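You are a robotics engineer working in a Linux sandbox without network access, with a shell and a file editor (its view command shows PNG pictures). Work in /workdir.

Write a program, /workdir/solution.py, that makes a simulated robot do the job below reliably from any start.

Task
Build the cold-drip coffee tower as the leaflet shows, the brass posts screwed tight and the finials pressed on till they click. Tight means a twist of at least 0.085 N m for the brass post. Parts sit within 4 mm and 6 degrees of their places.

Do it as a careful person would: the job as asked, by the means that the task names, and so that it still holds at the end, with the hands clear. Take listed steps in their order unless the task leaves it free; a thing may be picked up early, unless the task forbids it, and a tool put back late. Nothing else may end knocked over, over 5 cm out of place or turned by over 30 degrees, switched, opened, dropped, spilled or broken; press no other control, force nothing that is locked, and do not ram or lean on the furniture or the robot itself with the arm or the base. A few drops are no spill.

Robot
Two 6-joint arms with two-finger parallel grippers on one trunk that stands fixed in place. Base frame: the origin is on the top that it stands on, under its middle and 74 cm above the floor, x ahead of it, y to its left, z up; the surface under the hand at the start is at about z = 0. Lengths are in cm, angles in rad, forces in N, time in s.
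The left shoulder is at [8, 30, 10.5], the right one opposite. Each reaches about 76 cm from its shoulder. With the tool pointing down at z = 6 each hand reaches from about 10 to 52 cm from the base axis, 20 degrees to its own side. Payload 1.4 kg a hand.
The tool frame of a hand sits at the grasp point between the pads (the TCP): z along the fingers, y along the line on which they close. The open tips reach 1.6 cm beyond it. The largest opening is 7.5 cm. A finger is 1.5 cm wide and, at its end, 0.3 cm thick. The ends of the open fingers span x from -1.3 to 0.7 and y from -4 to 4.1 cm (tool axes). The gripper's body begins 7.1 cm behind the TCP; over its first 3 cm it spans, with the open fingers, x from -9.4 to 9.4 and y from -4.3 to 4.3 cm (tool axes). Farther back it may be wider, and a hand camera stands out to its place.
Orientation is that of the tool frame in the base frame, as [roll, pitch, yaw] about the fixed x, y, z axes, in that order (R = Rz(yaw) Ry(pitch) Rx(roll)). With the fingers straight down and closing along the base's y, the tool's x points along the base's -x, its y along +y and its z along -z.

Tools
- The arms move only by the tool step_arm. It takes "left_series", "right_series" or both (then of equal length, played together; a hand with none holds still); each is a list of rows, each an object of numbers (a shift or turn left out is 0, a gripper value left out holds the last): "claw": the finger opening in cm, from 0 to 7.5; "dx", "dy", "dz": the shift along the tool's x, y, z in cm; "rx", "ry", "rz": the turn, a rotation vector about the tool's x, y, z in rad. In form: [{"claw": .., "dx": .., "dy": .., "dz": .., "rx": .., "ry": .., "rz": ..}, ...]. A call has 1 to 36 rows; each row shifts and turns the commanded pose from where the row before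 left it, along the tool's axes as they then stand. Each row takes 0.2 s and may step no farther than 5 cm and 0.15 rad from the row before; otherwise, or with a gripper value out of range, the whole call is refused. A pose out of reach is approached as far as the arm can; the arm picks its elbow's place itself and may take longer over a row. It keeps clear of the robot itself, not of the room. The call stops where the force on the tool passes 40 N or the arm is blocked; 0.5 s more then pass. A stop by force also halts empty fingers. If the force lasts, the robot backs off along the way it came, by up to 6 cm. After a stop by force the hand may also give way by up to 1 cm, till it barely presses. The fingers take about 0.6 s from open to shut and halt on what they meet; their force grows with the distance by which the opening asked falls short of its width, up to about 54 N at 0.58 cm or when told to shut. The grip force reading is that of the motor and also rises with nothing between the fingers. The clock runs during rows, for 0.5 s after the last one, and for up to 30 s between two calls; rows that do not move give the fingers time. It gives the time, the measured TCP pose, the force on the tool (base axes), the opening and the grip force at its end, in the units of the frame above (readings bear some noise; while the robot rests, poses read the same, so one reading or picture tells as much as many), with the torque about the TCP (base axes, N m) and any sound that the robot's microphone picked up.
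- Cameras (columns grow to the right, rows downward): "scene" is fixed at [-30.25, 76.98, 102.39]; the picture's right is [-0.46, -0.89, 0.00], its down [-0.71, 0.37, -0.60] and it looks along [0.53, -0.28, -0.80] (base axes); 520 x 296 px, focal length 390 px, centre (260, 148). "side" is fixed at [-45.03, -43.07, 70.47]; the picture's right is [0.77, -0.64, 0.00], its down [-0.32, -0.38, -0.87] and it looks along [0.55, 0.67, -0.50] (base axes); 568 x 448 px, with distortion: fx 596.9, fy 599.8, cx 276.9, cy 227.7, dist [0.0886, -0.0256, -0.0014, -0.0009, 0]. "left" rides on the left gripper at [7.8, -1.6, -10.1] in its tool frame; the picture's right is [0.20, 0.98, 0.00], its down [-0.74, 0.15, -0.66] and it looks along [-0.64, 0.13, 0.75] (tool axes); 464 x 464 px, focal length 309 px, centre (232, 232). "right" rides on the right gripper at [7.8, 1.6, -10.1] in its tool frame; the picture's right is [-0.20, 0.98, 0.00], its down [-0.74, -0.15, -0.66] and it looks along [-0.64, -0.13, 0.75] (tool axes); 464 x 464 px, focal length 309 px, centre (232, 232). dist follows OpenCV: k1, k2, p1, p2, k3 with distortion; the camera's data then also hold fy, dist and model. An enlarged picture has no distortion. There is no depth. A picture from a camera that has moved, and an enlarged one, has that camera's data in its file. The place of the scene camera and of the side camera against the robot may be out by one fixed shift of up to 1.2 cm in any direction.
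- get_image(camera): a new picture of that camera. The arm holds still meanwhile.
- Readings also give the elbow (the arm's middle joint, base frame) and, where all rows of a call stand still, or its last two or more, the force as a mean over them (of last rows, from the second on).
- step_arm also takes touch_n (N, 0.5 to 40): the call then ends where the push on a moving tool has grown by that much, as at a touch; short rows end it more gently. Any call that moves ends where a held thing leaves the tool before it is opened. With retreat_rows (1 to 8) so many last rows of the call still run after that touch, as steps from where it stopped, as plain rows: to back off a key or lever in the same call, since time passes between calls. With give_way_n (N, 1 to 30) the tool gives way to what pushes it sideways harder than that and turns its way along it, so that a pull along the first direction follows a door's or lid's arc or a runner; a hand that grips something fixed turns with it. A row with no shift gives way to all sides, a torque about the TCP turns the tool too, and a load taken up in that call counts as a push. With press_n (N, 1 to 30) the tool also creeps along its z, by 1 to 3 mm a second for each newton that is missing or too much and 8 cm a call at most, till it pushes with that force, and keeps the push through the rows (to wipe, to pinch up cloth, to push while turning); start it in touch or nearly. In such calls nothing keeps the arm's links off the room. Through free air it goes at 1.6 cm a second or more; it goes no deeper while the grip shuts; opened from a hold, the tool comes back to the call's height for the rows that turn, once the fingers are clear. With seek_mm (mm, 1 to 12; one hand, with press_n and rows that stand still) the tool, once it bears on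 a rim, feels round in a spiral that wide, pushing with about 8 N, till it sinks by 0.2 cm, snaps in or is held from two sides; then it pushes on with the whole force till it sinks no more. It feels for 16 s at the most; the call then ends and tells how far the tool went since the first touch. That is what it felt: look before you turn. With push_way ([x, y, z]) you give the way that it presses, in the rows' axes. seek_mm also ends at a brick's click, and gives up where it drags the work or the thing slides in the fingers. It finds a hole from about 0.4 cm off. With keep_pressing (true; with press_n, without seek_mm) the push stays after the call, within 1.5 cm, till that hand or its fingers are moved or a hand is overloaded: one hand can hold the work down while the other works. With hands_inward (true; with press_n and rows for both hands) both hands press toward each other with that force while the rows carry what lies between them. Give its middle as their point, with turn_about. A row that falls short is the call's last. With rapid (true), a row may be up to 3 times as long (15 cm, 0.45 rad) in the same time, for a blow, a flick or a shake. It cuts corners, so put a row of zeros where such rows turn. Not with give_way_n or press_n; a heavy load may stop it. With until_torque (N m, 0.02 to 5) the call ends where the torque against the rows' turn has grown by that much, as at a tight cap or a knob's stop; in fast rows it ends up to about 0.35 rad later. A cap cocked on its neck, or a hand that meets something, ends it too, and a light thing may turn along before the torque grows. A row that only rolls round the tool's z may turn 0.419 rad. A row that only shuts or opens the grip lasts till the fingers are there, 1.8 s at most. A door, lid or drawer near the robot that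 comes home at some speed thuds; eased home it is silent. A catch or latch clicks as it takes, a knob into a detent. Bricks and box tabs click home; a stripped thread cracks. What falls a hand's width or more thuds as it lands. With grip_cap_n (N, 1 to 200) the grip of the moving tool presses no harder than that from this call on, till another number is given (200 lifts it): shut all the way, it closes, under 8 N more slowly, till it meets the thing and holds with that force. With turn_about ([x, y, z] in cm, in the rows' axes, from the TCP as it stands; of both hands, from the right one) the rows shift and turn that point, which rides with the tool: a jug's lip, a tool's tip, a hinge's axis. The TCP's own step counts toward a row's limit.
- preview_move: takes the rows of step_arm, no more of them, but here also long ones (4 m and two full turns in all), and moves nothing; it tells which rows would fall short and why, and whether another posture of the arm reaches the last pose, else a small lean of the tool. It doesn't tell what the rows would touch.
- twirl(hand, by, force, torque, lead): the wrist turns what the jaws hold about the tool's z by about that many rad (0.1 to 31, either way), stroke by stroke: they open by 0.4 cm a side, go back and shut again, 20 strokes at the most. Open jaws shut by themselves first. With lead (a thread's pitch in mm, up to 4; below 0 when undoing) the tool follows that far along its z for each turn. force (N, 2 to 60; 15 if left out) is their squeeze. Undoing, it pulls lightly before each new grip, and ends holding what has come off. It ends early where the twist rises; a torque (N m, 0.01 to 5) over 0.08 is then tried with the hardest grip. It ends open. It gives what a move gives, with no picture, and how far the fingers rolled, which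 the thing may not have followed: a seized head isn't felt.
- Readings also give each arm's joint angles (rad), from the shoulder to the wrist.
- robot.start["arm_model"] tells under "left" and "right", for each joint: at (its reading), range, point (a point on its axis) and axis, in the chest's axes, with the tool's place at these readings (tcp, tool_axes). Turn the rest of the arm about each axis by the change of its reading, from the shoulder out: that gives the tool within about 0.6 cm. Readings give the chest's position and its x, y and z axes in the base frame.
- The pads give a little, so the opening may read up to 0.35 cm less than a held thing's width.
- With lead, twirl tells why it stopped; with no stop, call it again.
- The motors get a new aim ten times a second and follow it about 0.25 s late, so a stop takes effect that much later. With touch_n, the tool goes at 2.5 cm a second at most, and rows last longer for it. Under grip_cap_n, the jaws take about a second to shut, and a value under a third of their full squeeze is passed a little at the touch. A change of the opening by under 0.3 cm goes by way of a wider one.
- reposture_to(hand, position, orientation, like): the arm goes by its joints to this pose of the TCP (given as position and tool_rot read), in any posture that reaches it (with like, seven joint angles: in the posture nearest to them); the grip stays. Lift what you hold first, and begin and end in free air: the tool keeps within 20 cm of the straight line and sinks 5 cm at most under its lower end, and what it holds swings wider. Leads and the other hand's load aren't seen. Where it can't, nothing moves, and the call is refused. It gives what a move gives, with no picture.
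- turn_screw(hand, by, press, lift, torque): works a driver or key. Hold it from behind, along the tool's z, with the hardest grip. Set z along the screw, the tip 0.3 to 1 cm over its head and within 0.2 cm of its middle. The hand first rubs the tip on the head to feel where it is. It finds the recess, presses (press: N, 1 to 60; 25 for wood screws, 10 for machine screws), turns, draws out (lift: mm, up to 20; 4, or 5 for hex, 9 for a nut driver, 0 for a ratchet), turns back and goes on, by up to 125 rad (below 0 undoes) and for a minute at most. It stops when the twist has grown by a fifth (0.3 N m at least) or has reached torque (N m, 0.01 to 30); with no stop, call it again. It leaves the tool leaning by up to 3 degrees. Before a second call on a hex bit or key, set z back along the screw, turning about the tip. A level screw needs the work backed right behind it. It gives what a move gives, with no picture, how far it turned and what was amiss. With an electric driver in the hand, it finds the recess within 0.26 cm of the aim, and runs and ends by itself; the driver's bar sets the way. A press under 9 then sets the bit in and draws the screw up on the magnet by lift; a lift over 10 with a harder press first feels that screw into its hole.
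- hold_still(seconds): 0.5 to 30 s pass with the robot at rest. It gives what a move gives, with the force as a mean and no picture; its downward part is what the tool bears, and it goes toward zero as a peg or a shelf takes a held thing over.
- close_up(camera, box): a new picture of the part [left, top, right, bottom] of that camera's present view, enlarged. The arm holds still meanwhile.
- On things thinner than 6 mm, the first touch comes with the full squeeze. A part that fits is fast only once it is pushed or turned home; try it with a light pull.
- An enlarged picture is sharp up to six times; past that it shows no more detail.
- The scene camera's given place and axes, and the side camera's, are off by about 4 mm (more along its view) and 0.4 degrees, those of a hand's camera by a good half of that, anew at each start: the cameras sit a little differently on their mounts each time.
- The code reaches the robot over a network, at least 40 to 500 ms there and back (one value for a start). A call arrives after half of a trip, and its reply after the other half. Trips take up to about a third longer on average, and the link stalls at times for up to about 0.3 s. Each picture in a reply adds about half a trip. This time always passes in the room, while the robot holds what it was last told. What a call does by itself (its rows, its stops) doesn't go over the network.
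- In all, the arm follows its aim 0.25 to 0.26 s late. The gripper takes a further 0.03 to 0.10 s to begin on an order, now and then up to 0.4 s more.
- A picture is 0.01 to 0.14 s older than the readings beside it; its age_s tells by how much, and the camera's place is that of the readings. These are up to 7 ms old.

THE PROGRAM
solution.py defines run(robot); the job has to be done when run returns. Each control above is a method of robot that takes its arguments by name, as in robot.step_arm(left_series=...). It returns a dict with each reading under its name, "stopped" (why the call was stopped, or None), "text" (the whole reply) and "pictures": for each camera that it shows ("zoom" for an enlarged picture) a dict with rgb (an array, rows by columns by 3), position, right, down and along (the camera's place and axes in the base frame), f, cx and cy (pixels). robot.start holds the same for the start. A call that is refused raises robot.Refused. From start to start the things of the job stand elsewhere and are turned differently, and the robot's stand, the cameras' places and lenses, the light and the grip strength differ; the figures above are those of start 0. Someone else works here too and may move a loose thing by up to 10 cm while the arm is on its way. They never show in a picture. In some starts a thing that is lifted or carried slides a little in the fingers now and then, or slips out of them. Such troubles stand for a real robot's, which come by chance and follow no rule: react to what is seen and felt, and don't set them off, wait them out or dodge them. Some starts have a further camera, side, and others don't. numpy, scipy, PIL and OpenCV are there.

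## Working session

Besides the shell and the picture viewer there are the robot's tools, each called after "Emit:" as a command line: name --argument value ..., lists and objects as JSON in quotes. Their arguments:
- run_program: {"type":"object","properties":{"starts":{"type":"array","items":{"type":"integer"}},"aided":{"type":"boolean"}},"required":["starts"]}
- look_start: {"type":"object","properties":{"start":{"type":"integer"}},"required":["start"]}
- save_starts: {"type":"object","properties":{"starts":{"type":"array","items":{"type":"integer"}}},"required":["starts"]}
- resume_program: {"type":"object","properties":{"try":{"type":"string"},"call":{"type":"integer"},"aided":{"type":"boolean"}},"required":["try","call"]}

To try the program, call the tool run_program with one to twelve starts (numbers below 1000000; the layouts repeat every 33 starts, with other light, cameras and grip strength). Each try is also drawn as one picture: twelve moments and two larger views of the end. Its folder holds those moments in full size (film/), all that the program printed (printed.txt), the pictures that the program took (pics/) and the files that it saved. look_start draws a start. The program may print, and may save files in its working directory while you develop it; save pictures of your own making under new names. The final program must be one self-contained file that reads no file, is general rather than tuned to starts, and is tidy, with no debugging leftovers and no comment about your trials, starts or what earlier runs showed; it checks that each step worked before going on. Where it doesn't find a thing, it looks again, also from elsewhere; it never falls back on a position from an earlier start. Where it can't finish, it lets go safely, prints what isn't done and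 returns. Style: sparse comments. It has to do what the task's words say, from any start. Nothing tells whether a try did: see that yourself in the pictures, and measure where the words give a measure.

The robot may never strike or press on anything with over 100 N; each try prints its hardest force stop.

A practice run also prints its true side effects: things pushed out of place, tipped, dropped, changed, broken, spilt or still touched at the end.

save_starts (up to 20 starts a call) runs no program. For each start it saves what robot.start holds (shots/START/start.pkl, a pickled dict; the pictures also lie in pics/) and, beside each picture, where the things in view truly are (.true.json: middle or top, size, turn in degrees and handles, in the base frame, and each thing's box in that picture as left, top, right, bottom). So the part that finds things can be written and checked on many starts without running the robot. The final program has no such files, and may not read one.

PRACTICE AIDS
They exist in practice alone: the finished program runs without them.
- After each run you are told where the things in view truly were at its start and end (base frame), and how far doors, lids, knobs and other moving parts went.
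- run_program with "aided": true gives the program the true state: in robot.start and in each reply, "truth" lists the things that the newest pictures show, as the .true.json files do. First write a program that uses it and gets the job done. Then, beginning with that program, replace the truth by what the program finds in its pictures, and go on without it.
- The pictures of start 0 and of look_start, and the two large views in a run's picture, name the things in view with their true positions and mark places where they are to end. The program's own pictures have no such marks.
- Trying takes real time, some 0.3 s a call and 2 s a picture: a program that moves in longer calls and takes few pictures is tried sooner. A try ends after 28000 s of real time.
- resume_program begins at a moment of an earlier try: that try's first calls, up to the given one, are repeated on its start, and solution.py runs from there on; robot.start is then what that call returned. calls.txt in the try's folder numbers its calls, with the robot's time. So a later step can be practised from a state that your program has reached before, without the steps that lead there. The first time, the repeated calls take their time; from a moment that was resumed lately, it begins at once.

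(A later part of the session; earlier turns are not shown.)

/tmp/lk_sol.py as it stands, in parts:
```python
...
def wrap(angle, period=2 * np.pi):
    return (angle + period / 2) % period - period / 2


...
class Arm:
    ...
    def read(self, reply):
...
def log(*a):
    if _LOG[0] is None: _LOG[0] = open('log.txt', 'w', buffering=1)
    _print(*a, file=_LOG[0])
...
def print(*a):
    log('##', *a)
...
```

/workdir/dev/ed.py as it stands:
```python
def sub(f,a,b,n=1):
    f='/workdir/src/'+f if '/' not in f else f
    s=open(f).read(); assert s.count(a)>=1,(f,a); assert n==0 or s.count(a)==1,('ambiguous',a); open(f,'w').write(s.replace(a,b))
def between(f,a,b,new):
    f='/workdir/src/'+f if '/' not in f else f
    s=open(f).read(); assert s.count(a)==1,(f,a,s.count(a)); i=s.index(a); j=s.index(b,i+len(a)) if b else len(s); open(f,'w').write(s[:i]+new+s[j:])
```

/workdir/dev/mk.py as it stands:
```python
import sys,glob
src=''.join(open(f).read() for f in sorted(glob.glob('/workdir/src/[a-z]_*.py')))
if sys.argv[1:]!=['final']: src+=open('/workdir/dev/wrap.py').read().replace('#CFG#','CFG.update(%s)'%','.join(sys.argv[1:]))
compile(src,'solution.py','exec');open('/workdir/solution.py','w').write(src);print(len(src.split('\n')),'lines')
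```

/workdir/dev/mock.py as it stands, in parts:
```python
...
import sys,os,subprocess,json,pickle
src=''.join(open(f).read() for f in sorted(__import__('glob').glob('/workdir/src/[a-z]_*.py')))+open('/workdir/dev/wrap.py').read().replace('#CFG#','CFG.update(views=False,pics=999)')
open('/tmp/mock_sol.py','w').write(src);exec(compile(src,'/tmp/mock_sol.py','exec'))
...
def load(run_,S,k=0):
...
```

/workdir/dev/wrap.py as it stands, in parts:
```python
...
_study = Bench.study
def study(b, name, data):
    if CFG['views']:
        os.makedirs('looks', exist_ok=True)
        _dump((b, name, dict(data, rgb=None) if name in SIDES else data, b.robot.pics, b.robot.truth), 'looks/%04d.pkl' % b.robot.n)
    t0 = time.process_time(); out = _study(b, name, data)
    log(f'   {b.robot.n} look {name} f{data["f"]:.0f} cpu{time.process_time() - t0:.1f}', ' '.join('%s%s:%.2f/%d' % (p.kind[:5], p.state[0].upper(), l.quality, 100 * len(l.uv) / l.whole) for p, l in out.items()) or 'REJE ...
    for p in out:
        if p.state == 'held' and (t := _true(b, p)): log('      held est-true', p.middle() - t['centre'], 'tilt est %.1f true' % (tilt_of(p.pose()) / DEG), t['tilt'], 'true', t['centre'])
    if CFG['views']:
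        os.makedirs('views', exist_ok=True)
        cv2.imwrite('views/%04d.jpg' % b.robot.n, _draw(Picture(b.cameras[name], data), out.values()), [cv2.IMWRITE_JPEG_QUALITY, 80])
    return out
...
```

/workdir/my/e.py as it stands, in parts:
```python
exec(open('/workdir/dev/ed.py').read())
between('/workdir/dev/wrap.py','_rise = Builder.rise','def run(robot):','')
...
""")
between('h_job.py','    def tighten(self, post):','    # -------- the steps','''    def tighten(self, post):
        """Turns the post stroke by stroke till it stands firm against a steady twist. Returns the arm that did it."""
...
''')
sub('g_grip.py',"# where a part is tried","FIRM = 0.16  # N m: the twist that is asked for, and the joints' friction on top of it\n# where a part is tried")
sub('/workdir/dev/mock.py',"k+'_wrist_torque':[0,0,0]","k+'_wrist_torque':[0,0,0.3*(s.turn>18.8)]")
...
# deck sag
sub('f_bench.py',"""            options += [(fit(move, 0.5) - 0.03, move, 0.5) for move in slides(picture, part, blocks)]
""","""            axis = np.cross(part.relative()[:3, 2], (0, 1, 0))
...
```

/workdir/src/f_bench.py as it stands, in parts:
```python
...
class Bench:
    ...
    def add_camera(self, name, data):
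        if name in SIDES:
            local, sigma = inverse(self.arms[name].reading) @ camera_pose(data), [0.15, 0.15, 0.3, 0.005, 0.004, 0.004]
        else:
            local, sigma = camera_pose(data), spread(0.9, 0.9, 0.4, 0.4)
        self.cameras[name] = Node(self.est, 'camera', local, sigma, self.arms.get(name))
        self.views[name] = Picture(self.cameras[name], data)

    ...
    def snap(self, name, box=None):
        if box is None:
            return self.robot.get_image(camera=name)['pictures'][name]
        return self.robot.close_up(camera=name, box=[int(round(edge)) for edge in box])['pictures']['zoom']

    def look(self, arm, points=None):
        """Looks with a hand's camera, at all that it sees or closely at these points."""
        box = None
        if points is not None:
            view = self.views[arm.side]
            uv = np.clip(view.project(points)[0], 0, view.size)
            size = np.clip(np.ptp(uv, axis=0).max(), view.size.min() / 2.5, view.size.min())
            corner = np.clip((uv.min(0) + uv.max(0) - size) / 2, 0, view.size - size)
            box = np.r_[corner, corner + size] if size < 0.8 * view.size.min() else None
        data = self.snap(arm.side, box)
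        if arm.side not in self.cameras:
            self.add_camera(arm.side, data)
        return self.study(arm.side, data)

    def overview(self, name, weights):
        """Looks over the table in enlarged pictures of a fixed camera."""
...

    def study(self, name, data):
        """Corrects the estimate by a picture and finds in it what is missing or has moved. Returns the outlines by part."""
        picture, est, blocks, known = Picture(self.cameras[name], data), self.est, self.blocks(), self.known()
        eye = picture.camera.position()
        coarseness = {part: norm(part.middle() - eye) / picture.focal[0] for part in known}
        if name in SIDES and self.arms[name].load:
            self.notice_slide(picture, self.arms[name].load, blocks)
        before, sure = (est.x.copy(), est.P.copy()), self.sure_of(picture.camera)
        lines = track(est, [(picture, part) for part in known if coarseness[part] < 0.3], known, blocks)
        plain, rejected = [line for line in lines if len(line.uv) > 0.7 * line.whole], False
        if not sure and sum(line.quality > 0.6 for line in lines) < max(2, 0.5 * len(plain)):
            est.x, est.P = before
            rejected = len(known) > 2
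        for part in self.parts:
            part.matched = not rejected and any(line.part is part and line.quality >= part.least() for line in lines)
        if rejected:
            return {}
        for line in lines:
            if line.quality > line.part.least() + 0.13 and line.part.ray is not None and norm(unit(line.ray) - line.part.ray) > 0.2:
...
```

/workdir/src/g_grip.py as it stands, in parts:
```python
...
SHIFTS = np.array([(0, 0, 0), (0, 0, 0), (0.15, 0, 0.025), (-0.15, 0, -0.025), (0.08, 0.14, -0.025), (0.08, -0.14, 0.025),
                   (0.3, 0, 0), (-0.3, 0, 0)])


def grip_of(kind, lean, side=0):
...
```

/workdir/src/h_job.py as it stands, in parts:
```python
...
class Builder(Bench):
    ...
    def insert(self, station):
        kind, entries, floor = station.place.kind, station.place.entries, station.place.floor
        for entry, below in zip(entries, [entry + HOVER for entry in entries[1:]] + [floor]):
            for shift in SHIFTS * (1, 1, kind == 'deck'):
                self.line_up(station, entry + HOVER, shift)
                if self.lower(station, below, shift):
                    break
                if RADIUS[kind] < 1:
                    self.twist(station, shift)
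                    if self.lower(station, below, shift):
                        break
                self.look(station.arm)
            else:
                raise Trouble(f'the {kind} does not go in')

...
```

```bash
cd /workdir; export OMP_NUM_THREADS=1; sed -n 140,215p src/a_geom.py; cat > /tmp/a.py <<'E'
import pickle,glob,re,numpy as np
np.set_printoptions(precision=1,suppress=True,linewidth=200)
for d in sorted(glob.glob('/workdir/data/02[2-7]/*')):
    try: mv={m['n']:m for m in pickle.load(open(d+'/moves.pkl','rb'))}
    except Exception: continue
    for l in open(d+'/log.txt'):
        m=re.match(r'\s+(\d+) look (left|right) f\d+ cpu\S+ (.*)',l)
        if m and (v:=mv.get(int(m[1])-1)) and v['side']==m[2] and min(v['q'][2],v['q0'][2])<-0.93:
            print(d[-6:],m[1],'q3 %.0f from %.0f'%(np.degrees(v['q'][2]),np.degrees(v['q0'][2])),v['F'],m[3][:90])
E
python /tmp/a.py | head -70
```

```text
    return np.c_[np.cross([M[:3, 3] for M in frames[:6]], axes), axes].T


def joints_for(side, M):
    """The joint angles that put the tool at M, or None."""
    w = M[:3, 3] - M[:3, :3] @ TCP_OFFSET - foot_of(side)
    swing = np.arctan2(w[1], w[0])
    N = rz(-swing) @ M[:3, :3] @ WRIST_TO_TOOL.T
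    pitch = np.arctan2(-N[2, 0], N[0, 0])
    u, v = np.hypot(w[0], w[1]) - 2 - WRIST * np.cos(pitch), w[2] + WRIST * np.sin(pitch)
    d = np.hypot(u, v)
    c = (UPPER_ARM ** 2 + d * d - FOREARM @ FOREARM) / (2 * UPPER_ARM * d)
    if abs(c) > 1:
        return None
    shoulder = np.arctan2(u, v) - np.arccos(c)
    fore = np.arctan2(UPPER_ARM * np.cos(shoulder) - v, u - UPPER_ARM * np.sin(shoulder)) + np.arctan2(FOREARM[2], FOREARM[0])
    return np.array([swing, shoulder, fore - shoulder, pitch - fore, np.arcsin(np.clip(N[1, 0], -1, 1)),
                     np.arctan2(-N[1, 2], N[1, 1])])


def slack(q):
    return -1.0 if q is None else min((q - LIMITS[:, 0]).min(), (LIMITS[:, 1] - q).min())


def hand_pose(p, heading, lean):
    """The tool at p with its closing line level and its fingers leaning towards heading."""
    return frame(rz(heading) @ ry(np.pi / 2 - lean) @ WRIST_TO_TOOL, p)


def heading_of(M):
    return np.arctan2(-M[0, 1], M[1, 1])


def bearing(side, p):
    return np.arctan2(*(np.asarray(p)[:2] - foot_of(side)[:2])[::-1])


class Block:
    """A convex piece of the robot or the room."""

    def __init__(self, corners):
        self.corners = np.array(corners, float)
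        hull = ConvexHull(self.corners)
        self.corners, self.planes = self.corners[hull.vertices], np.unique(np.round(hull.equations, 5), axis=0)
        self.centre = (self.corners.min(0) + self.corners.max(0)) / 2
        self.radius = norm(self.corners - self.centre, axis=1).max()
        edges = np.vstack([np.linspace(*hull.points[face[[k, k - 1]]], 20) for face in hull.simplices for k in range(3)])
        self.samples = edges[np.unique(np.round(edges / 2.5), axis=0, return_index=True)[1]]

    def distance(self, X):
        return (X @ self.planes[:, :3].T + self.planes[:, 3]).max(1)

    def hides(self, X, eye, margin):
        a = X @ self.planes[:, :3].T + self.planes[:, 3] - margin
        b = self.planes[:, :3] @ eye + self.planes[:, 3] - margin
        if b.max() < 1:
            return np.zeros(len(X), bool)
        with np.errstate(all='ignore'):
            t = a / (a - b)
        enter, leave = np.where(a > 0, t, 0).max(1), np.where(b > 0, t, 1).min(1)
        return (enter < leave) & ~((a > 0) & (b > 0)).any(1)


def box(x, y, z):
    return list(itertools.product(x, y, z))


def rod(a, b, radius):
    a, b = np.array(a, float), np.array(b, float)
    across = np.linalg.svd((b - a)[None])[2][1:]
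    return [p + r for p in (a, b) for r in circle(radius * 1.05, 8) @ across]


def finger(sign):
    tip, waist, root = box((-0.6, 0.7), (0, 0.3), [1.6]), box((-3.2, 0.7), (0, 0.8), [-1.1]), box((-8.6, 0.7), (0.1, 2.7), [-6.3])
    return [Block(np.array(piece) * [1, sign, 1]) for piece in (tip + waist, waist + root)]
/022/1 258 q3 9 from -66 [ 0.4 -3.4  6.9] narroH:0.71/82 deckB:0.03/7 brassB:0.04/16 
022/12 213 q3 -57 from -8 [-4.4  4.7 -3.8] beakeL:0.90/76 narroL:0.63/65 
022/12 218 q3 -15 from -56 [-3.6  0.4 -4. ] baseB:0.98/10 lidL:0.84/100 beakeH:0.72/91 narroL:0.74/92 wideL:0.66/90 spreaL:0.69/100 br
022/12 282 q3 -56 from 3 [ 1.7 -1.3  1.1] narroL:0.72/72 
022/12 287 q3 12 from -56 [ 2.1 -1.3  1.2] deckB:0.88/56 collaB:0.97/10 narroH:0.61/80 wideL:0.66/29 brassB:0.81/10 brassB:0.85/16 br
/022/2 196 q3 -61 from -10 [-1.9  2.8 -0.6] lidL:0.77/100 beakeL:0.83/52 
/022/2 198 q3 -51 from -61 [ 4.4 -7.7  2.7] lidL:0.76/100 beakeL:0.71/66 
/022/2 200 q3 -66 from -51 [-1.9  4.8 -1.8] lidL:0.76/100 beakeL:0.82/46 
/022/2 202 q3 -59 from -66 [-1.4  1.6 -1.6] lidL:0.77/100 beakeL:0.80/65 
/022/2 204 q3 -52 from -59 [ 3.8 -5.6  1.8] lidL:0.86/30 beakeL:0.74/69 
/022/2 479 q3 -59 from -48 [ 2.5  0.1 -0.1] deckB:0.12/42 finiaH:0.04/81 blackB:0.06/21 
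/022/2 482 q3 -55 from -59 [-6.7 -0.6 -6.9] deckB:0.05/42 finiaH:0.04/76 blackB:0.29/14 
/022/2 485 q3 -55 from -55 [-4.6  0.1 -4.3] deckB:0.05/42 finiaH:0.04/81 blackB:0.30/14 
/022/2 489 q3 6 from -55 [7.3 5.2 4.8] baseB:0.09/78 deckB:0.17/52 deckB:0.06/33 collaB:0.19/24 lidM:0.04/100 beakeB:0.24/25 narr
/022/3 260 q3 -54 from -15 [-0.5 -0.6 -1.2] deckL:0.84/80 deckL:0.92/76 
/022/3 265 q3 -1 from -58 [3.7 3.  0.6] baseB:0.84/11 deckL:0.87/71 deckH:0.89/62 collaB:0.78/30 beakeB:0.78/27 brassB:0.64/13 bra
/022/4 38 q3 -64 from -31 [-4.   3.4 -2.5] baseB:0.97/17 lidL:0.66/100 narroL:0.60/82 wideL:0.73/100 filteL:0.73/71 brassB:0.80/93 
/022/4 153 q3 -57 from -37 [-3.5  5.5 -2.9] baseB:0.95/31 lidL:0.67/80 narroL:0.61/100 wideL:0.77/32 filteL:0.68/88 brassB:0.77/100 br
/022/4 241 q3 -56 from 15 [-3.2  5.6 -3.8] baseB:0.79/13 deckH:0.82/59 collaB:0.65/28 lidL:0.64/100 beakeB:0.93/30 wideL:0.73/100 fil
/022/4 331 q3 -60 from -14 [1.4 1.4 1.4] deckL:0.91/41 deckB:0.98/7 spreaB:0.90/17 brassB:0.81/16 blackH:0.87/75 
/022/4 349 q3 -55 from -32 [-3.9 -2.9 -5.2] deckL:0.88/43 deckB:0.96/3 spreaB:0.92/11 blackB:0.88/82 
/022/4 351 q3 -33 from -55 [-0.3 -0.6  1.2] deckL:0.89/100 finiaL:0.90/100 blackL:0.83/76 blackL:0.83/77 valveL:0.86/90 
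/022/4 369 q3 -56 from -24 [-3.5 -3.7 -4.3] deckL:0.92/87 deckB:0.96/11 narroB:0.88/30 spreaB:0.86/89 blackB:0.85/71 blackB:0.79/81 
/022/4 371 q3 -57 from -56 [-1.6 -6.5 -3. ] deckL:0.91/91 finiaL:0.89/100 blackL:0.81/70 valveL:0.88/85 
/022/4 373 q3 -58 from -57 [ 0.1 -2.5 -1.7] deckL:0.90/100 finiaL:0.87/100 blackL:0.85/73 valveL:0.89/67 
/022/4 375 q3 -65 from -58 [ 0.3 -4.1 -1.8] deckL:0.89/92 finiaL:0.89/100 blackL:0.86/63 valveL:0.87/100 
/022/4 377 q3 -57 from -65 [-0.2  2.   2.1] deckL:0.91/100 finiaL:0.89/100 blackL:0.81/73 valveL:0.91/84 
/022/4 379 q3 -57 from -57 [-0.5 -6.  -1.4] deckL:0.89/92 finiaL:0.89/100 blackL:0.85/63 valveL:0.89/88 
/022/4 381 q3 -58 from -57 [0.2 2.5 1.3] deckL:0.89/100 finiaL:0.87/100 blackL:0.80/74 valveL:0.81/65 
/022/4 383 q3 -49 from -58 [1.8 7.7 3.3] deckL:0.89/100 finiaL:0.85/100 blackL:0.85/70 valveL:0.92/42 
/022/4 385 q3 -61 from -49 [-2.2 -5.4 -3. ] finiaL:0.42/100 blackL:0.58/60 valveL:0.57/100 
/022/4 387 q3 -48 from -61 [-0.5 -0.4 -1.8] deckL:0.92/71 finiaL:0.90/100 blackL:0.78/70 valveL:0.88/95 
/022/4 443 q3 -49 from -57 [5.3 2.8 4.6] deckB:0.89/22 finiaH:0.82/69 blackB:0.80/9 
/022/4 460 q3 -62 from -62 [-0.5  0.3 -1.1] finiaH:0.75/65 deckB:0.14/45 blackB:0.19/16 
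/022/4 463 q3 14 from -62 [0.9 3.5 1.8] baseB:0.90/78 deckB:0.86/43 collaB:0.95/13 lidL:0.78/80 beakeB:0.79/26 narroB:0.72/29 wide
/022/4 486 q3 -15 from -61 [2.8 2.6 2.6] finiaH:0.73/69 deckB:0.15/46 blackB:0.08/14 
/022/7 305 q3 -59 from -7 [-7.4  1.8 -2.2] spreaL:0.77/100 
/022/7 310 q3 -7 from -63 [3.1 0.  1.5] deckB:0.91/31 deckL:0.89/25 narroB:0.83/59 spreaH:0.71/75 filteB:0.77/22 brassB:0.70/18 br
/022/7 411 q3 -57 from -11 [-5.3 -5.4 -2. ] deckL:0.87/63 
/022/7 418 q3 -61 from -8 [-6.4 -3.8 -1.9] deckL:0.85/58 valveL:0.79/100 
/022/7 423 q3 -25 from -64 [3.1 1.9 2.7] deckB:0.91/5 deckH:0.88/62 narroB:0.59/6 spreaB:0.69/35 blackB:0.61/10 blackB:0.73/46 blac
/022/9 257 q3 -60 from 7 [-6.2  2.8 -2.8] narroL:0.79/78 
/022/9 262 q3 2 from -61 [ 2.7 -0.9  1.8] baseB:0.97/2 deckB:0.86/51 collaB:0.69/24 narroH:0.54/83 wideL:0.72/86 brassB:0.86/18 bras
023/13 259 q3 -54 from 5 [-7.2  1.7 -2.5] narroL:0.36/71 
023/13 261 q3 -4 from -54 [ 3.7 -0.8  2.8] deckB:0.97/24 spreaL:0.77/67 finiaL:0.88/100 brassB:0.82/11 MISSING narrow
023/13 265 q3 -60 from -11 [-6.8  1.  -2.1] narroL:0.80/68 
023/13 267 q3 -36 from -60 [ 6.8 -0.7  1.9] narroL:0.48/100 
023/13 272 q3 14 from -54 [ 2.8 -0.7  1.8] deckB:0.87/46 deckL:0.91/12 collaB:0.97/12 narroH:0.62/84 brassB:0.79/9 brassB:0.73/16 
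023/14 188 q3 -61 from -10 [ 3.6 -3.4  1.2] beakeL:0.78/92 wideL:0.69/100 spreaL:0.66/50 filteL:0.71/100 
023/14 190 q3 -54 from -61 [-6.3  3.8 -1.8] beakeL:0.79/100 wideL:0.67/82 filteL:0.73/100 
023/14 195 q3 -19 from -59 [ 2.9 -1.8  1.9] baseB:0.94/26 deckL:0.88/63 beakeH:0.77/88 wideL:0.70/100 brassB:0.79/13 brassB:0.84/49 br
023/14 306 q3 -56 from -10 [ 2.6 -1.   1.9] filteL:0.76/17 
023/14 308 q3 -56 from -56 [ 5.8 -5.8  1.1] filteL:0.72/100 
023/14 313 q3 3 from -55 [ 1.8 -0.7  2.5] deckB:0.96/15 narroB:0.83/70 spreaL:0.75/24 filteH:0.69/81 brassB:0.84/15 
023/14 699 q3 30 from -71 [ 1.4 -1.1  1.6] baseB:0.85/78 deckB:0.79/47 deckB:0.65/6 collaB:0.62/47 lidL:0.71/82 beakeB:0.83/36 narroB
023/15 273 q3 -55 from -24 [-2.2 -0.7  1.5] deckL:0.87/88 deckL:0.90/66 
023/15 275 q3 -34 from -55 [ 7.6 -0.2  0.6] deckL:0.86/57 deckL:0.90/71 
023/16 295 q3 -57 from -48 [-6.1 -1.8 -2.1] narroL:0.76/80 
023/16 297 q3 -35 from -57 [8.4 2.4 1.6] narroL:0.68/100 
023/16 303 q3 -65 from -56 [-2.3 -2.8 -2.4] deckL:0.87/100 deckB:0.89/50 collaB:0.66/24 narroH:0.55/84 brassB:0.71/16 brassB:0.74/16 b
023/17 318 q3 -56 from -7 [-4.4  5.4 -1.4] spreaL:0.72/100 
023/17 320 q3 -32 from -56 [ 4.  -5.8  0.3] spreaL:0.69/100 
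023/17 325 q3 -6 from -61 [ 3.2 -1.3  2.3] deckB:0.95/30 narroB:0.85/56 spreaH:0.69/84 filteB:0.69/28 brassB:0.84/20 brassB:0.76/20 
023/18 205 q3 -19 from -59 [ 4.3 -1.6  2.1] baseB:0.94/25 deckL:0.94/82 beakeH:0.87/89 filteL:0.81/100 brassB:0.88/43 brassB:0.90/73 
023/18 270 q3 -56 from 7 [-4.  -5.6 -5. ] deckL:0.91/88 deckB:0.89/47 collaB:0.98/11 narroH:0.60/87 brassB:0.73/15 brassB:0.75/15 va
023/18 273 q3 -52 from -59 [2.8 5.4 0.9] deckL:0.93/27 deckB:0.76/26 collaB:0.78/2 narroH:0.53/36 brassB:0.70/21 brassB:0.80/21 bra
023/18 324 q3 4 from -65 [ 1.5 -1.8  2.5] deckB:0.98/22 narroB:0.89/69 spreaH:0.69/77 filteB:0.81/15 brassB:0.91/19 brassB:0.82/9 
023/19 137 q3 -20 from -54 [ 0.8 -1.4  0.9] baseB:0.89/58 deckL:0.88/41 deckL:0.86/52 beakeL:0.58/11 brassB:0.85/100 brassL:0.77/100 b
023/19 461 q3 -59 from -61 [-1.7  4.7 -4.4] deckH:0.92/67 narroB:0.83/9 spreaB:0.77/57 blackB:0.95/20 blackB:0.76/51 blackB:0.88/12 
023/19 463 q3 -59 from -59 [-2.8  3.9 -4.3] deckH:0.93/66 narroB:0.81/10 spreaB:0.77/62 blackB:0.93/18 blackB:0.76/46 blackB:0.89/10 Traceback (most recent call last):
  File "/tmp/a.py", line 9, in <module>
    print(d[-6:],m[1],'q3 %.0f from %.0f'%(np.degrees(v['q'][2]),np.degrees(v['q0'][2])),v['F'],m[3][:90])
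    ~~~~~^^^^^^^^^^^^^^^^^^^^^^^^^^^^^^^^^^^^^^^^^^^^^^^^^^^^^^^^^^^^^^^^^^^^^^^^^^^^^^^^^^^^^^^^^^^^^^^^^
BrokenPipeError: [Errno 32] Broken pipe
```

```bash
cd /workdir; export OMP_NUM_THREADS=1; cat > /tmp/a.py <<'E'
import pickle,glob,re,numpy as np
np.set_printoptions(precision=2,suppress=True,linewidth=200)
for d in sorted(glob.glob('/workdir/data/02[6-7]/*')):
    E=[];last=None;pairs=[]
    L=open(d+'/log.txt').read().split('\n')
    for i,l in enumerate(L):
        m=re.match(r'\s+held est-true \[(.*?)\] .* true \[(.*)\]',l)
        if m:
            e=np.array(m[1].split(),float);t=np.array(m[2].split(','),float);n=int(L[i-1].split()[0]) if L[i-1].split()[0].isdigit() else -5
            if np.linalg.norm(e)<3: E.append(e)
            if last and last[0]==n-1: pairs.append('%d:%.1f'%(n,np.linalg.norm(t-last[1])))
            last=(n,t)
    E=np.array(E);print(d[-6:],len(E),'sd',E.std(0),'zmax',np.abs(E[:,2]-E[:,2].mean()).max().round(2),pairs)
E
python /tmp/a.py; sed -n '/STEP 6 /,/STEP 7 /p' data/027/34/log.txt | cut -c1-200 | sed -n 90,125p
```

```text
026/16 63 sd [0.07 0.08 0.05] zmax 0.18 []
026/20 53 sd [0.09 0.07 0.08] zmax 0.27 []
026/22 62 sd [0.08 0.06 0.05] zmax 0.1 []
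026/25 63 sd [0.11 0.08 0.06] zmax 0.19 []
026/26 46 sd [0.29 0.21 0.82] zmax 2.95 ['96:0.1', '99:0.0', '102:0.0', '113:0.0', '116:0.0', '119:0.0', '124:0.0', '127:0.0', '131:0.1', '134:0.0', '137:0.0', '170:0.0', '173:0.0', '176:0.0', '182:0.0', '185:0.0', '188:0.0', '194:0.0', '197:0.0', '200:0.0', '212:0.0']
026/27 100 sd [0.1  0.27 0.05] zmax 0.15 ['470:0.0', '473:0.0', '476:0.0', '479:0.0', '482:0.0', '485:0.0', '508:0.0', '511:0.0', '514:0.0', '517:0.0', '520:0.0', '523:0.0', '543:0.0', '546:0.0', '576:0.0', '579:0.0', '582:0.1', '585:0.1', '588:0.0', '591:0.0', '594:0.1', '617:0.0', '620:0.0', '623:0.1', '628:0.1', '631:0.0', '634:0.0', '640:0.0', '643:0.0', '699:0.1', '702:0.1', '705:0.0', '708:0.0', '711:0.0']
026/28 60 sd [0.16 0.08 0.05] zmax 0.15 []
026/29 74 sd [0.23 0.12 0.06] zmax 0.16 []
026/30 54 sd [0.09 0.07 0.05] zmax 0.13 []
026/31 54 sd [0.12 0.06 0.06] zmax 0.16 []
026/32 49 sd [0.06 0.06 0.07] zmax 0.15 []
026/43 50 sd [0.09 0.09 0.06] zmax 0.15 []
027/25 69 sd [0.06 0.05 0.05] zmax 0.16 []
027/26 62 sd [0.06 0.06 0.04] zmax 0.13 []
027/27 65 sd [0.11 0.07 0.05] zmax 0.17 []
027/31 57 sd [0.04 0.04 0.05] zmax 0.15 []
027/33 93 sd [0.32 0.14 0.07] zmax 0.3 []
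027/34 59 sd [0.13 0.1  0.06] zmax 0.26 ['361:0.7', '364:0.0']
027/35 52 sd [0.06 0.06 0.05] zmax 0.13 []
027/36 58 sd [0.21 0.13 0.27] zmax 0.76 ['499:0.1', '502:0.1', '505:0.1', '508:0.1', '511:0.0', '514:0.1', '517:0.0', '520:0.0', '523:0.0']
027/37 56 sd [0.05 0.05 0.06] zmax 0.16 []
027/38 47 sd [0.06 0.06 0.05] zmax 0.1 []
027/39 57 sd [0.07 0.05 0.05] zmax 0.13 []
027/40 61 sd [0.07 0.05 0.03] zmax 0.08 []
   362 t732 step l n13   [25.76, 27.07, 17.86] F [2.8, 0.6, 0.7] Tz 0.03 w 4.71 22.7  
   363 look left f309 cpu0.3 baseB:0.45/67 narroH:0.78/78 filteL:0.78/100 blackL:0.51/19 deckB:0.06/5 brassB:0.27/15 
      held est-true [-0.27 -0.17  0.05] tilt est 27.5 true 28 true [25.4, 27.3, 16.4]
   364 look left f309 cpu0.3 baseB:0.45/67 narroH:0.78/78 filteL:0.77/100 blackL:0.45/18 deckB:0.03/6 brassB:0.23/15 
      held est-true [-0.28 -0.18  0.06] tilt est 27.5 true 28 true [25.4, 27.3, 16.4]
## the tower is not where it was; trying again
 > set_down St(l narrow h-51 lean56 cost0.6 at [35.53 17.2  11.05])
   365 t735 step l n9   [35.84, 18.01, 19.58] F [2.3, 1.0, 1.6] Tz -0.06 w 4.71 22.5  
   366 look left f309 cpu0.2 deckB:0.90/41 narroH:0.78/87 spreaL:0.80/100 brassB:0.64/16 brassB:0.83/17 
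      held est-true [-0.73  0.25 -0.07] tilt est 1.1 true 1 true [35.7, 17.2, 19.1]
   367 t737 step l n4   [36.34, 17.72, 17.89] F [2.6, 0.8, 1.1] Tz 0.07 w 4.71 22.6  
   368 t739 step l n5   [36.35, 17.93, 16.79] F [2.3, 0.1, 0.9] Tz -0.07 w 4.71 23.0  
   369 look left f677 cpu0.6 narroH:0.61/66 brassB:0.75/22 deckB:0.22/36 brassB:0.15/6 brassB:0.21/29 
      held est-true [-0.41  0.16 -0.07] tilt est 0.2 true 1 true [36.0, 17.0, 16.3]
 < line_up None off [-0.04 -0.05  1.87] h 1.87 tilt 0.2 cpu0.6
   370 t741 step l n4   [36.37, 17.84, 16.38] F [2.9, 0.9, 0.9] Tz -0.04 w 4.71 23.6  
   371 t742 step l n4   [36.53, 17.91, 16.15] F [2.0, -1.0, 1.2] Tz 0.01 w 4.71 22.9  
   372 t744 step l n5   [36.55, 17.9, 15.85] F [3.4, 0.1, 1.2] Tz 0.03 w 4.71 22.9  
   373 t745 step l n5   [36.5, 17.93, 15.45] F [1.6, -0.8, 1.5] Tz 0.0 w 4.71 22.3  
   374 t747 step l n5   [36.5, 17.84, 15.1] F [-1.8, 0.4, -1.3] Tz 0.02 w 4.71 23.1  
   375 t748 step l n4   [36.47, 17.82, 14.79] F [2.7, -0.4, 1.5] Tz 0.01 w 4.71 23.0  
 < lower  off [ 0.33  0.01 -0.03] h -0.03 tilt 0.8 cpu0.0
   376 t749 step l n1 claw 6.4  [36.44, 17.82, 14.74] F [2.6, 0.1, 1.3] Tz -0.01 w 6.42 0.0  
   377 t751 step l n5   [36.8, 17.87, 19.98] F [-2.2, 0.1, -3.2] Tz 0.01 w 6.42 0.1  
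 > confirm left Part(narrow [35.63 17.2  11.05] tilt 0.2) Place(narrow [35.63 17.2  11.05])
   378 look left f309 cpu0.2 deckB:0.92/12 narroB:0.78/74 spreaL:0.84/100 brassB:0.84/15 brassB:0.48/13 
 < confirm None miss [ 0.14 -0.05 -0.14] tilt 0.2 cpu0.2
STEP 7 filter call 378 t 751.0 cpu 65
```

```bash
cd /workdir; export OMP_NUM_THREADS=1
python - <<'E'
exec(open('/workdir/dev/ed.py').read())
sub('f_bench.py',"""        data = self.snap(arm.side, box)
        if arm.side not in self.cameras:
            self.add_camera(arm.side, data)
        return self.study(arm.side, data)
""","""        data = self.snap(arm.side, box)
        if arm.side not in self.cameras:
            self.add_camera(arm.side, data)
        lines = self.study(arm.side, data, wary=True)
        return self.study(arm.side, self.snap(arm.side, box)) if lines is None else lines
""")
sub('f_bench.py',"""    def study(self, name, data):
        \"\"\"Corrects the estimate by a picture and finds in it what is missing or has moved. Returns the outlines by part.\"\"\"
""","""    def study(self, name, data, wary=False):
        \"\"\"Corrects the estimate by a picture and finds in it what is missing or has moved. Returns the outlines by part.

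        If wary, a picture that mostly goes against what is known is left unused, and the result is None.
        \"\"\"
""")
sub('f_bench.py',"""        plain, rejected = [line for line in lines if len(line.uv) > 0.7 * line.whole], False
""","""        if wary and sure and sum(len(line.uv) * np.sign(0.42 - line.quality) for line in lines if line.part.state != 'held') > 15:
            est.x, est.P = before
            return None
        plain, rejected = [line for line in lines if len(line.uv) > 0.7 * line.whole], False
""")
sub('g_grip.py',"""                   (0.3, 0, 0), (-0.3, 0, 0)])
""","""                   (0.3, 0, 0), (-0.3, 0, 0)])
BEYOND = {'narrow': 0.06, 'filter': 0.13, 'wide': 0.04}  # how much too far ahead these appear in the fingers
""")
sub('h_job.py',"""            for shift in SHIFTS * (1, 1, kind == 'deck'):""","""            for shift in SHIFTS * (1, 1, kind == 'deck') + (BEYOND.get(kind, 0), 0, 0):""")
sub('/workdir/dev/wrap.py',"def study(b, name, data):","def study(b, name, data, wary=False):")
sub('/workdir/dev/wrap.py',"out = _study(b, name, data)\n","out = _study(b, name, data, wary)\n    if out is None:\n        log(f'   {b.robot.n} look {name} WARY'); return None\n")
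E
cat dev/mocks.sh; sed -n 1,80p dev/mock.py | cut -c1-220
```

```text
#!/bin/bash
# mocks.sh RUN S...
export OMP_NUM_THREADS=1; r=$1; shift
printf "%s\n" "$@" | xargs -P2 -n1 timeout 280 python /workdir/dev/mock.py $r 2>&1 | cut -c1-330
"""kinematic dry run from a survey checkpoint: python dev/mock.py RUN S [S..]"""
import sys,os,subprocess,json,pickle
src=''.join(open(f).read() for f in sorted(__import__('glob').glob('/workdir/src/[a-z]_*.py')))+open('/workdir/dev/wrap.py').read().replace('#CFG#','CFG.update(views=False,pics=999)')
open('/tmp/mock_sol.py','w').write(src);exec(compile(src,'/tmp/mock_sol.py','exec'))
class Refused(Exception): pass
class R:
    Refused=Refused
    def __init__(s,b):
        s.start={};s.t=0;s.b=b
        s.M={k:links(k,a.q)[6] for k,a in b.arms.items()};s.w={k:7.5 for k in SIDES};s.turn=0
        for k,a in b.arms.items(): a.command=a.reading=s.M[k]
    def step_arm(s,**kw):
        out=dict(stopped=None,text='');b=s.b
        for k in SIDES:
            rows=kw.get(k+'_series',[]);assert len(rows)<=36
            for r in rows:
                d=np.array([r.get(a,0.) for a in('dx','dy','dz','rx','ry','rz')]);assert norm(d[:3])<=5 and norm(d[3:])<=0.15
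                if 'until_torque' in kw:
                    s.turn+=norm(d[3:])
                    if s.turn>18.8: out['stopped']='torque';break
                s.M[k]=s.M[k]@frame(rot(d[3:]),d[:3]);s.t+=0.2
                assert slack(joints_for(k,s.M[k]))>-0.03,(k,joints_for(k,s.M[k]))
                if 'claw' in r:
                    s.w[k]=r['claw']
                    if r['claw']==0: s.w[k]=GRIPS[min([p for p in b.parts if p.kind in GRIPS and (p.state=='loose' or p.kind=='brass')],key=lambda p:norm(apply(p.pose(),UP*GRIPS[p.kind][0])-b.arms[k].position())-(4.4 if 
            if b.arms[k].load and b.arms[k].load.kind=='brass': s.turn=0
            q=joints_for(k,s.M[k]);g=SIDES[k]
            out.update({k+'_position':[float(v) for v in s.M[k][:3,3].round(2)],k+'_tool_rot':list(Rotation.from_matrix(s.M[k][:3,:3]).as_euler('xyz')),k+'_width':s.w[k],k+'_joint angles':[-g*q[0],q[1],0,q[2]+np.pi/2,q[3
        s.t+=0.5;out['time_s']=round(s.t,1)
        return out
    def get_image(s,camera): return dict(pictures={camera:None})
    def close_up(s,camera,box): return dict(pictures={'zoom':None})
def study(b,name,data):
    for p in b.parts: p.matched=True
    return {}
Bench.study=study
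Builder.press_home=lambda b,arm:None
FRICTION[:]=0;BACKLASH[0]=1e-9
def load(run_,S,k=0):
    b,steps,n=_load(f'/workdir/data/{run_}/{S}/ck{k:02d}.pkl',None);b.clicked=False;b.daring=0
    for a in b.arms.values(): a.refused=[]
    b.decoys=[]
    for p in b.parts: p.homes=[]
    for p in b.parts+[b.rack]:
        if not hasattr(p,"ray"):
            p.ray,p.handled=None,False;p.trusted=p.pose() if p.ever_seen else None
            if p.ever_seen: b.known_free+=list(p.position()[:2]+circle(max(RADIUS[p.kind],4),8))
            if p is b.rack and p.ever_seen: p.state="loose"
    b.robot=Spy(R(b));return b,steps
if __name__=='__main__':
  for S in sys.argv[2:]:
    os.makedirs(f'/tmp/mock{S}',exist_ok=True);os.chdir(f'/tmp/mock{S}');_LOG[0]=None;_T0[0]=time.process_time()
    b,steps=load(sys.argv[1],S)
    try:
        while steps:
            log('STEP',19-len(steps),steps[0]);b.fit(b.seat_for(steps[0]));steps.pop(0)
        b.leave()
    except Exception: log(traceback.format_exc())
    L=open('log.txt').read()
    _print(S,'left',steps[:1],'calls',b.robot.n,'t',b.robot.t,'cpu %.0f'%(time.process_time()-_T0[0]),'takes',L.count('> take'),sorted(set(l for l in L.split('\n') if l.startswith('##') or 'Error' in l)),flush=True)
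```

```bash
cd /workdir; export OMP_NUM_THREADS=1; grep -n "wrist_torque" dev/mock.py | cut -c180-600
python - <<'E'
exec(open('/workdir/dev/ed.py').read())
sub('/workdir/dev/mock.py',"def study(b,name,data):","def study(b,name,data,wary=False):")
E
```

```text
int angles':[-g*q[0],q[1],0,q[2]+np.pi/2,q[3],g*q[4]+np.pi/2,-g*q[5]],k+'_contact_force':[0,0,0],k+'_wrist_torque':[0,0,0.3*(s.turn>18.8)],k+'_finger_force':0})
```

```bash
cd /workdir; dev/mocks.sh 027 34 36 25 40; grep -A45 "> tighten" /tmp/mock34/log.txt | head -60 | cut -c1-150
```

```text
34 left [] calls 718 t 973.2 cpu 54 takes 21 []
36 left [] calls 698 t 979.0 cpu 55 takes 20 []
25 left [] calls 704 t 973.2 cpu 55 takes 21 []
40 left [] calls 725 t 1007.7 cpu 59 takes 22 []
 > tighten Part(brass [41.84 17.23  2.71] tilt 0.1)
 > plan_strokes Part(brass [41.84 17.23  2.71] tilt 0.1)
 < plan_strokes St(l brass h20 lean22 cost0.9 at [41.84 17.23  2.71])[ 60.39 -89.61]  cpu0.2
   31 t34 step l n6 claw 3.3  [41.8, 18.04, 17.01] F [0, 0, 0] Tz 0.0 w 3.3 0  
   33 t36 step l n7   [41.77, 18.02, 10.41] F [0, 0, 0] Tz 0.0 w 3.3 0  
   34 t38 step l n8   [41.85, 17.84, 10.73] F [0, 0, 0] Tz 0.0 w 3.3 0  
   35 t39 step l n1 claw 0.0 {'grip_cap_n': 200} [41.85, 17.84, 10.73] F [0, 0, 0] Tz 0.0 w 1.7 0  
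   36 t44 step l n22  {'until_torque': 0.13} [42.16, 18.18, 10.55] F [0, 0, 0] Tz 0.0 w 1.7 0  
   37 t45 step l n1 claw 3.3  [42.16, 18.18, 10.55] F [0, 0, 0] Tz 0.0 w 3.3 0  
   38 t50 step l n22   [41.85, 17.84, 10.73] F [0, 0, 0] Tz 0.0 w 3.3 0  
   39 t50 step l n1 claw 0.0 {'grip_cap_n': 200} [41.85, 17.84, 10.73] F [0, 0, 0] Tz 0.0 w 1.7 0  
   40 t55 step l n22  {'until_torque': 0.13} [42.16, 18.18, 10.55] F [0, 0, 0] Tz 0.0 w 1.7 0  
   41 t56 step l n1 claw 3.3  [42.16, 18.18, 10.55] F [0, 0, 0] Tz 0.0 w 3.3 0  
   42 t61 step l n22   [41.85, 17.84, 10.73] F [0, 0, 0] Tz 0.0 w 3.3 0  
   43 t62 step l n1 claw 0.0 {'grip_cap_n': 200} [41.85, 17.84, 10.73] F [0, 0, 0] Tz 0.0 w 1.7 0  
   44 t66 step l n22  {'until_torque': 0.13} [42.16, 18.18, 10.55] F [0, 0, 0] Tz 0.0 w 1.7 0  
   45 t67 step l n1 claw 3.3  [42.16, 18.18, 10.55] F [0, 0, 0] Tz 0.0 w 3.3 0  
   46 t72 step l n22   [41.85, 17.84, 10.73] F [0, 0, 0] Tz 0.0 w 3.3 0  
   47 t73 step l n1 claw 0.0 {'grip_cap_n': 200} [41.85, 17.84, 10.73] F [0, 0, 0] Tz 0.0 w 1.7 0  
   48 t78 step l n22  {'until_torque': 0.13} [42.16, 18.18, 10.55] F [0, 0, 0] Tz 0.0 w 1.7 0  
   49 t78 step l n1 claw 3.3  [42.16, 18.18, 10.55] F [0, 0, 0] Tz 0.0 w 3.3 0  
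   50 t83 step l n22   [41.85, 17.84, 10.73] F [0, 0, 0] Tz 0.0 w 3.3 0  
   51 t84 step l n1 claw 0.0 {'grip_cap_n': 200} [41.85, 17.84, 10.73] F [0, 0, 0] Tz 0.0 w 1.7 0  
   52 t89 step l n22  {'until_torque': 0.13} [42.16, 18.18, 10.55] F [0, 0, 0] Tz 0.0 w 1.7 0  
   53 t90 step l n1 claw 3.3  [42.16, 18.18, 10.55] F [0, 0, 0] Tz 0.0 w 3.3 0  
   54 t94 step l n22   [41.85, 17.84, 10.72] F [0, 0, 0] Tz 0.0 w 3.3 0  
   55 t95 step l n1 claw 0.0 {'grip_cap_n': 200} [41.85, 17.84, 10.72] F [0, 0, 0] Tz 0.0 w 1.7 0  
   56 t100 step l n22  {'until_torque': 0.13} [42.16, 18.18, 10.55] F [0, 0, 0] Tz 0.0 w 1.7 0  
   57 t101 step l n1 claw 3.3  [42.16, 18.18, 10.55] F [0, 0, 0] Tz 0.0 w 3.3 0  
   58 t106 step l n22   [41.85, 17.84, 10.73] F [0, 0, 0] Tz 0.0 w 3.3 0  
   59 t106 step l n1 claw 0.0 {'grip_cap_n': 200} [41.85, 17.84, 10.73] F [0, 0, 0] Tz 0.0 w 1.7 0  
   60 t111 step l n22  {'until_torque': 0.13} [42.16, 18.18, 10.55] F [0, 0, 0] Tz 0.0 w 1.7 0  
   61 t112 step l n1 claw 3.3  [42.16, 18.18, 10.55] F [0, 0, 0] Tz 0.0 w 3.3 0  
   62 t117 step l n22   [41.85, 17.84, 10.73] F [0, 0, 0] Tz 0.0 w 3.3 0  
   63 t118 step l n1 claw 0.0 {'grip_cap_n': 200} [41.85, 17.84, 10.73] F [0, 0, 0] Tz 0.0 w 1.7 0  
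   64 t119 step l n22  {'until_torque': 0.13} [41.78, 17.96, 10.38] F [0, 0, 0] Tz 0.3 w 1.7 0 torque 
   65 t120 step l n1 claw 3.3  [41.78, 17.96, 10.38] F [0, 0, 0] Tz 0.3 w 3.3 0  
   66 t120 step l n1 claw 0.0 {'grip_cap_n': 200} [41.78, 17.96, 10.38] F [0, 0, 0] Tz 0.3 w 1.7 0  
   67 t121 step l n3   [41.77, 17.97, 10.37] F [0, 0, 0] Tz 0.3 w 1.7 0  
   68 t122 step l n3   [41.77, 17.98, 10.35] F [0, 0, 0] Tz 0.3 w 1.7 0  
   69 t124 step l n3   [41.77, 17.99, 10.33] F [0, 0, 0] Tz 0.3 w 1.7 0  
   70 t125 step l n3   [41.77, 18.01, 10.31] F [0, 0, 0] Tz 0.3 w 1.7 0  
   71 t125 step l n1 claw 3.3  [41.77, 18.01, 10.31] F [0, 0, 0] Tz 0.3 w 3.3 0  
   72 t126 step l n1   [41.77, 18.02, 10.42] F [0, 0, 0] Tz 0.3 w 3.3 0  
   73 t128 step l n6   [41.77, 18.04, 17.1] F [0, 0, 0] Tz 0.3 w 3.3 0  
STEP 1 brass
--
 > tighten Part(brass [33.75 12.2   2.73] tilt 0.1)
 > plan_strokes Part(brass [33.75 12.2   2.73] tilt 0.1)
 < plan_strokes St(l brass h-13 lean4 cost1.6 at [33.75 12.2   2.73])[  87.33 -112.67]  cpu0.2
   103 t164 step l n11 claw 3.3  [32.84, 13.97, 17.17] F [0, 0, 0] Tz 0.0 w 3.3 0  
   105 t166 step l n8   [34.02, 13.6, 11.05] F [0, 0, 0] Tz 0.0 w 3.3 0  
   106 t170 step l n15   [33.94, 13.19, 10.66] F [0, 0, 0] Tz 0.0 w 3.3 0  
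   107 t170 step l n1 claw 0.0 {'grip_cap_n': 200} [33.94, 13.19, 10.66] F [0, 0, 0] Tz 0.0 w 1.7 0  
   108 t176 step l n28  {'until_torque': 0.13} [34.42, 13.79, 10.66] F [0, 0, 0] Tz 0.0 w 1.7 0  
   109 t177 step l n1 claw 3.3  [34.42, 13.79, 10.66] F [0, 0, 0] Tz 0.0 w 3.3 0  
   110 t183 step l n28   [33.94, 13.19, 10.67] F [0, 0, 0] Tz 0.0 w 3.3 0  
   111 t184 step l n1 claw 0.0 {'grip_cap_n': 200} [33.94, 13.19, 10.67] F [0, 0, 0] Tz 0.0 w 1.7 0  
   112 t190 step l n28  {'until_torque': 0.13} [34.42, 13.79, 10.66] F [0, 0, 0] Tz 0.0 w 1.7 0  
   113 t191 step l n1 claw 3.3  [34.42, 13.79, 10.66] F [0, 0, 0] Tz 0.0 w 3.3 0  
```

```bash
cd /workdir; python dev/mk.py calls=1200 pics=380 cpu=700; cat dev/keep.sh dev/sum.sh; df -h /workdir | tail -1; du -sh data runs
```

```text
2496 lines
#!/bin/bash
# keep.sh NNN: copy what matters of a run to data/
for d in /workdir/runs/$1_start*; do s=${d##*start}; mkdir -p /workdir/data/$1/$s; cp -rl $d/{looks,pics,views,log.txt,moves.pkl} $d/ck*.pkl /workdir/data/$1/$s/ 2>/dev/null; done
#!/bin/bash
for d in /workdir/data/$1/*/; do echo "== $(basename $d) $(grep ^END $d/log.txt)"; awk '/^STEP/{st=$2} /^##/{k=st" "substr($0,4,100); sub(/; trying again/,"",k); c[k]++; if(c[k]==1) o[n++]=k} /leant on/{l++} /heard: /{if($0!~/snap/){match($0,/heard: [a-z, ]*/); h=h" ["st" "substr($0,RSTART+7,RLENGTH-7)"]"}} END{for(i=0;i<n&&i<7;i++) print "  ",c[o[i]]"x", o[i]; if(l||h) print "   leant",l+0,h}' $d/log.txt; done
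/dev/vda        252G   11G   71G  13% /
5.4G	data
1.1G	runs
```

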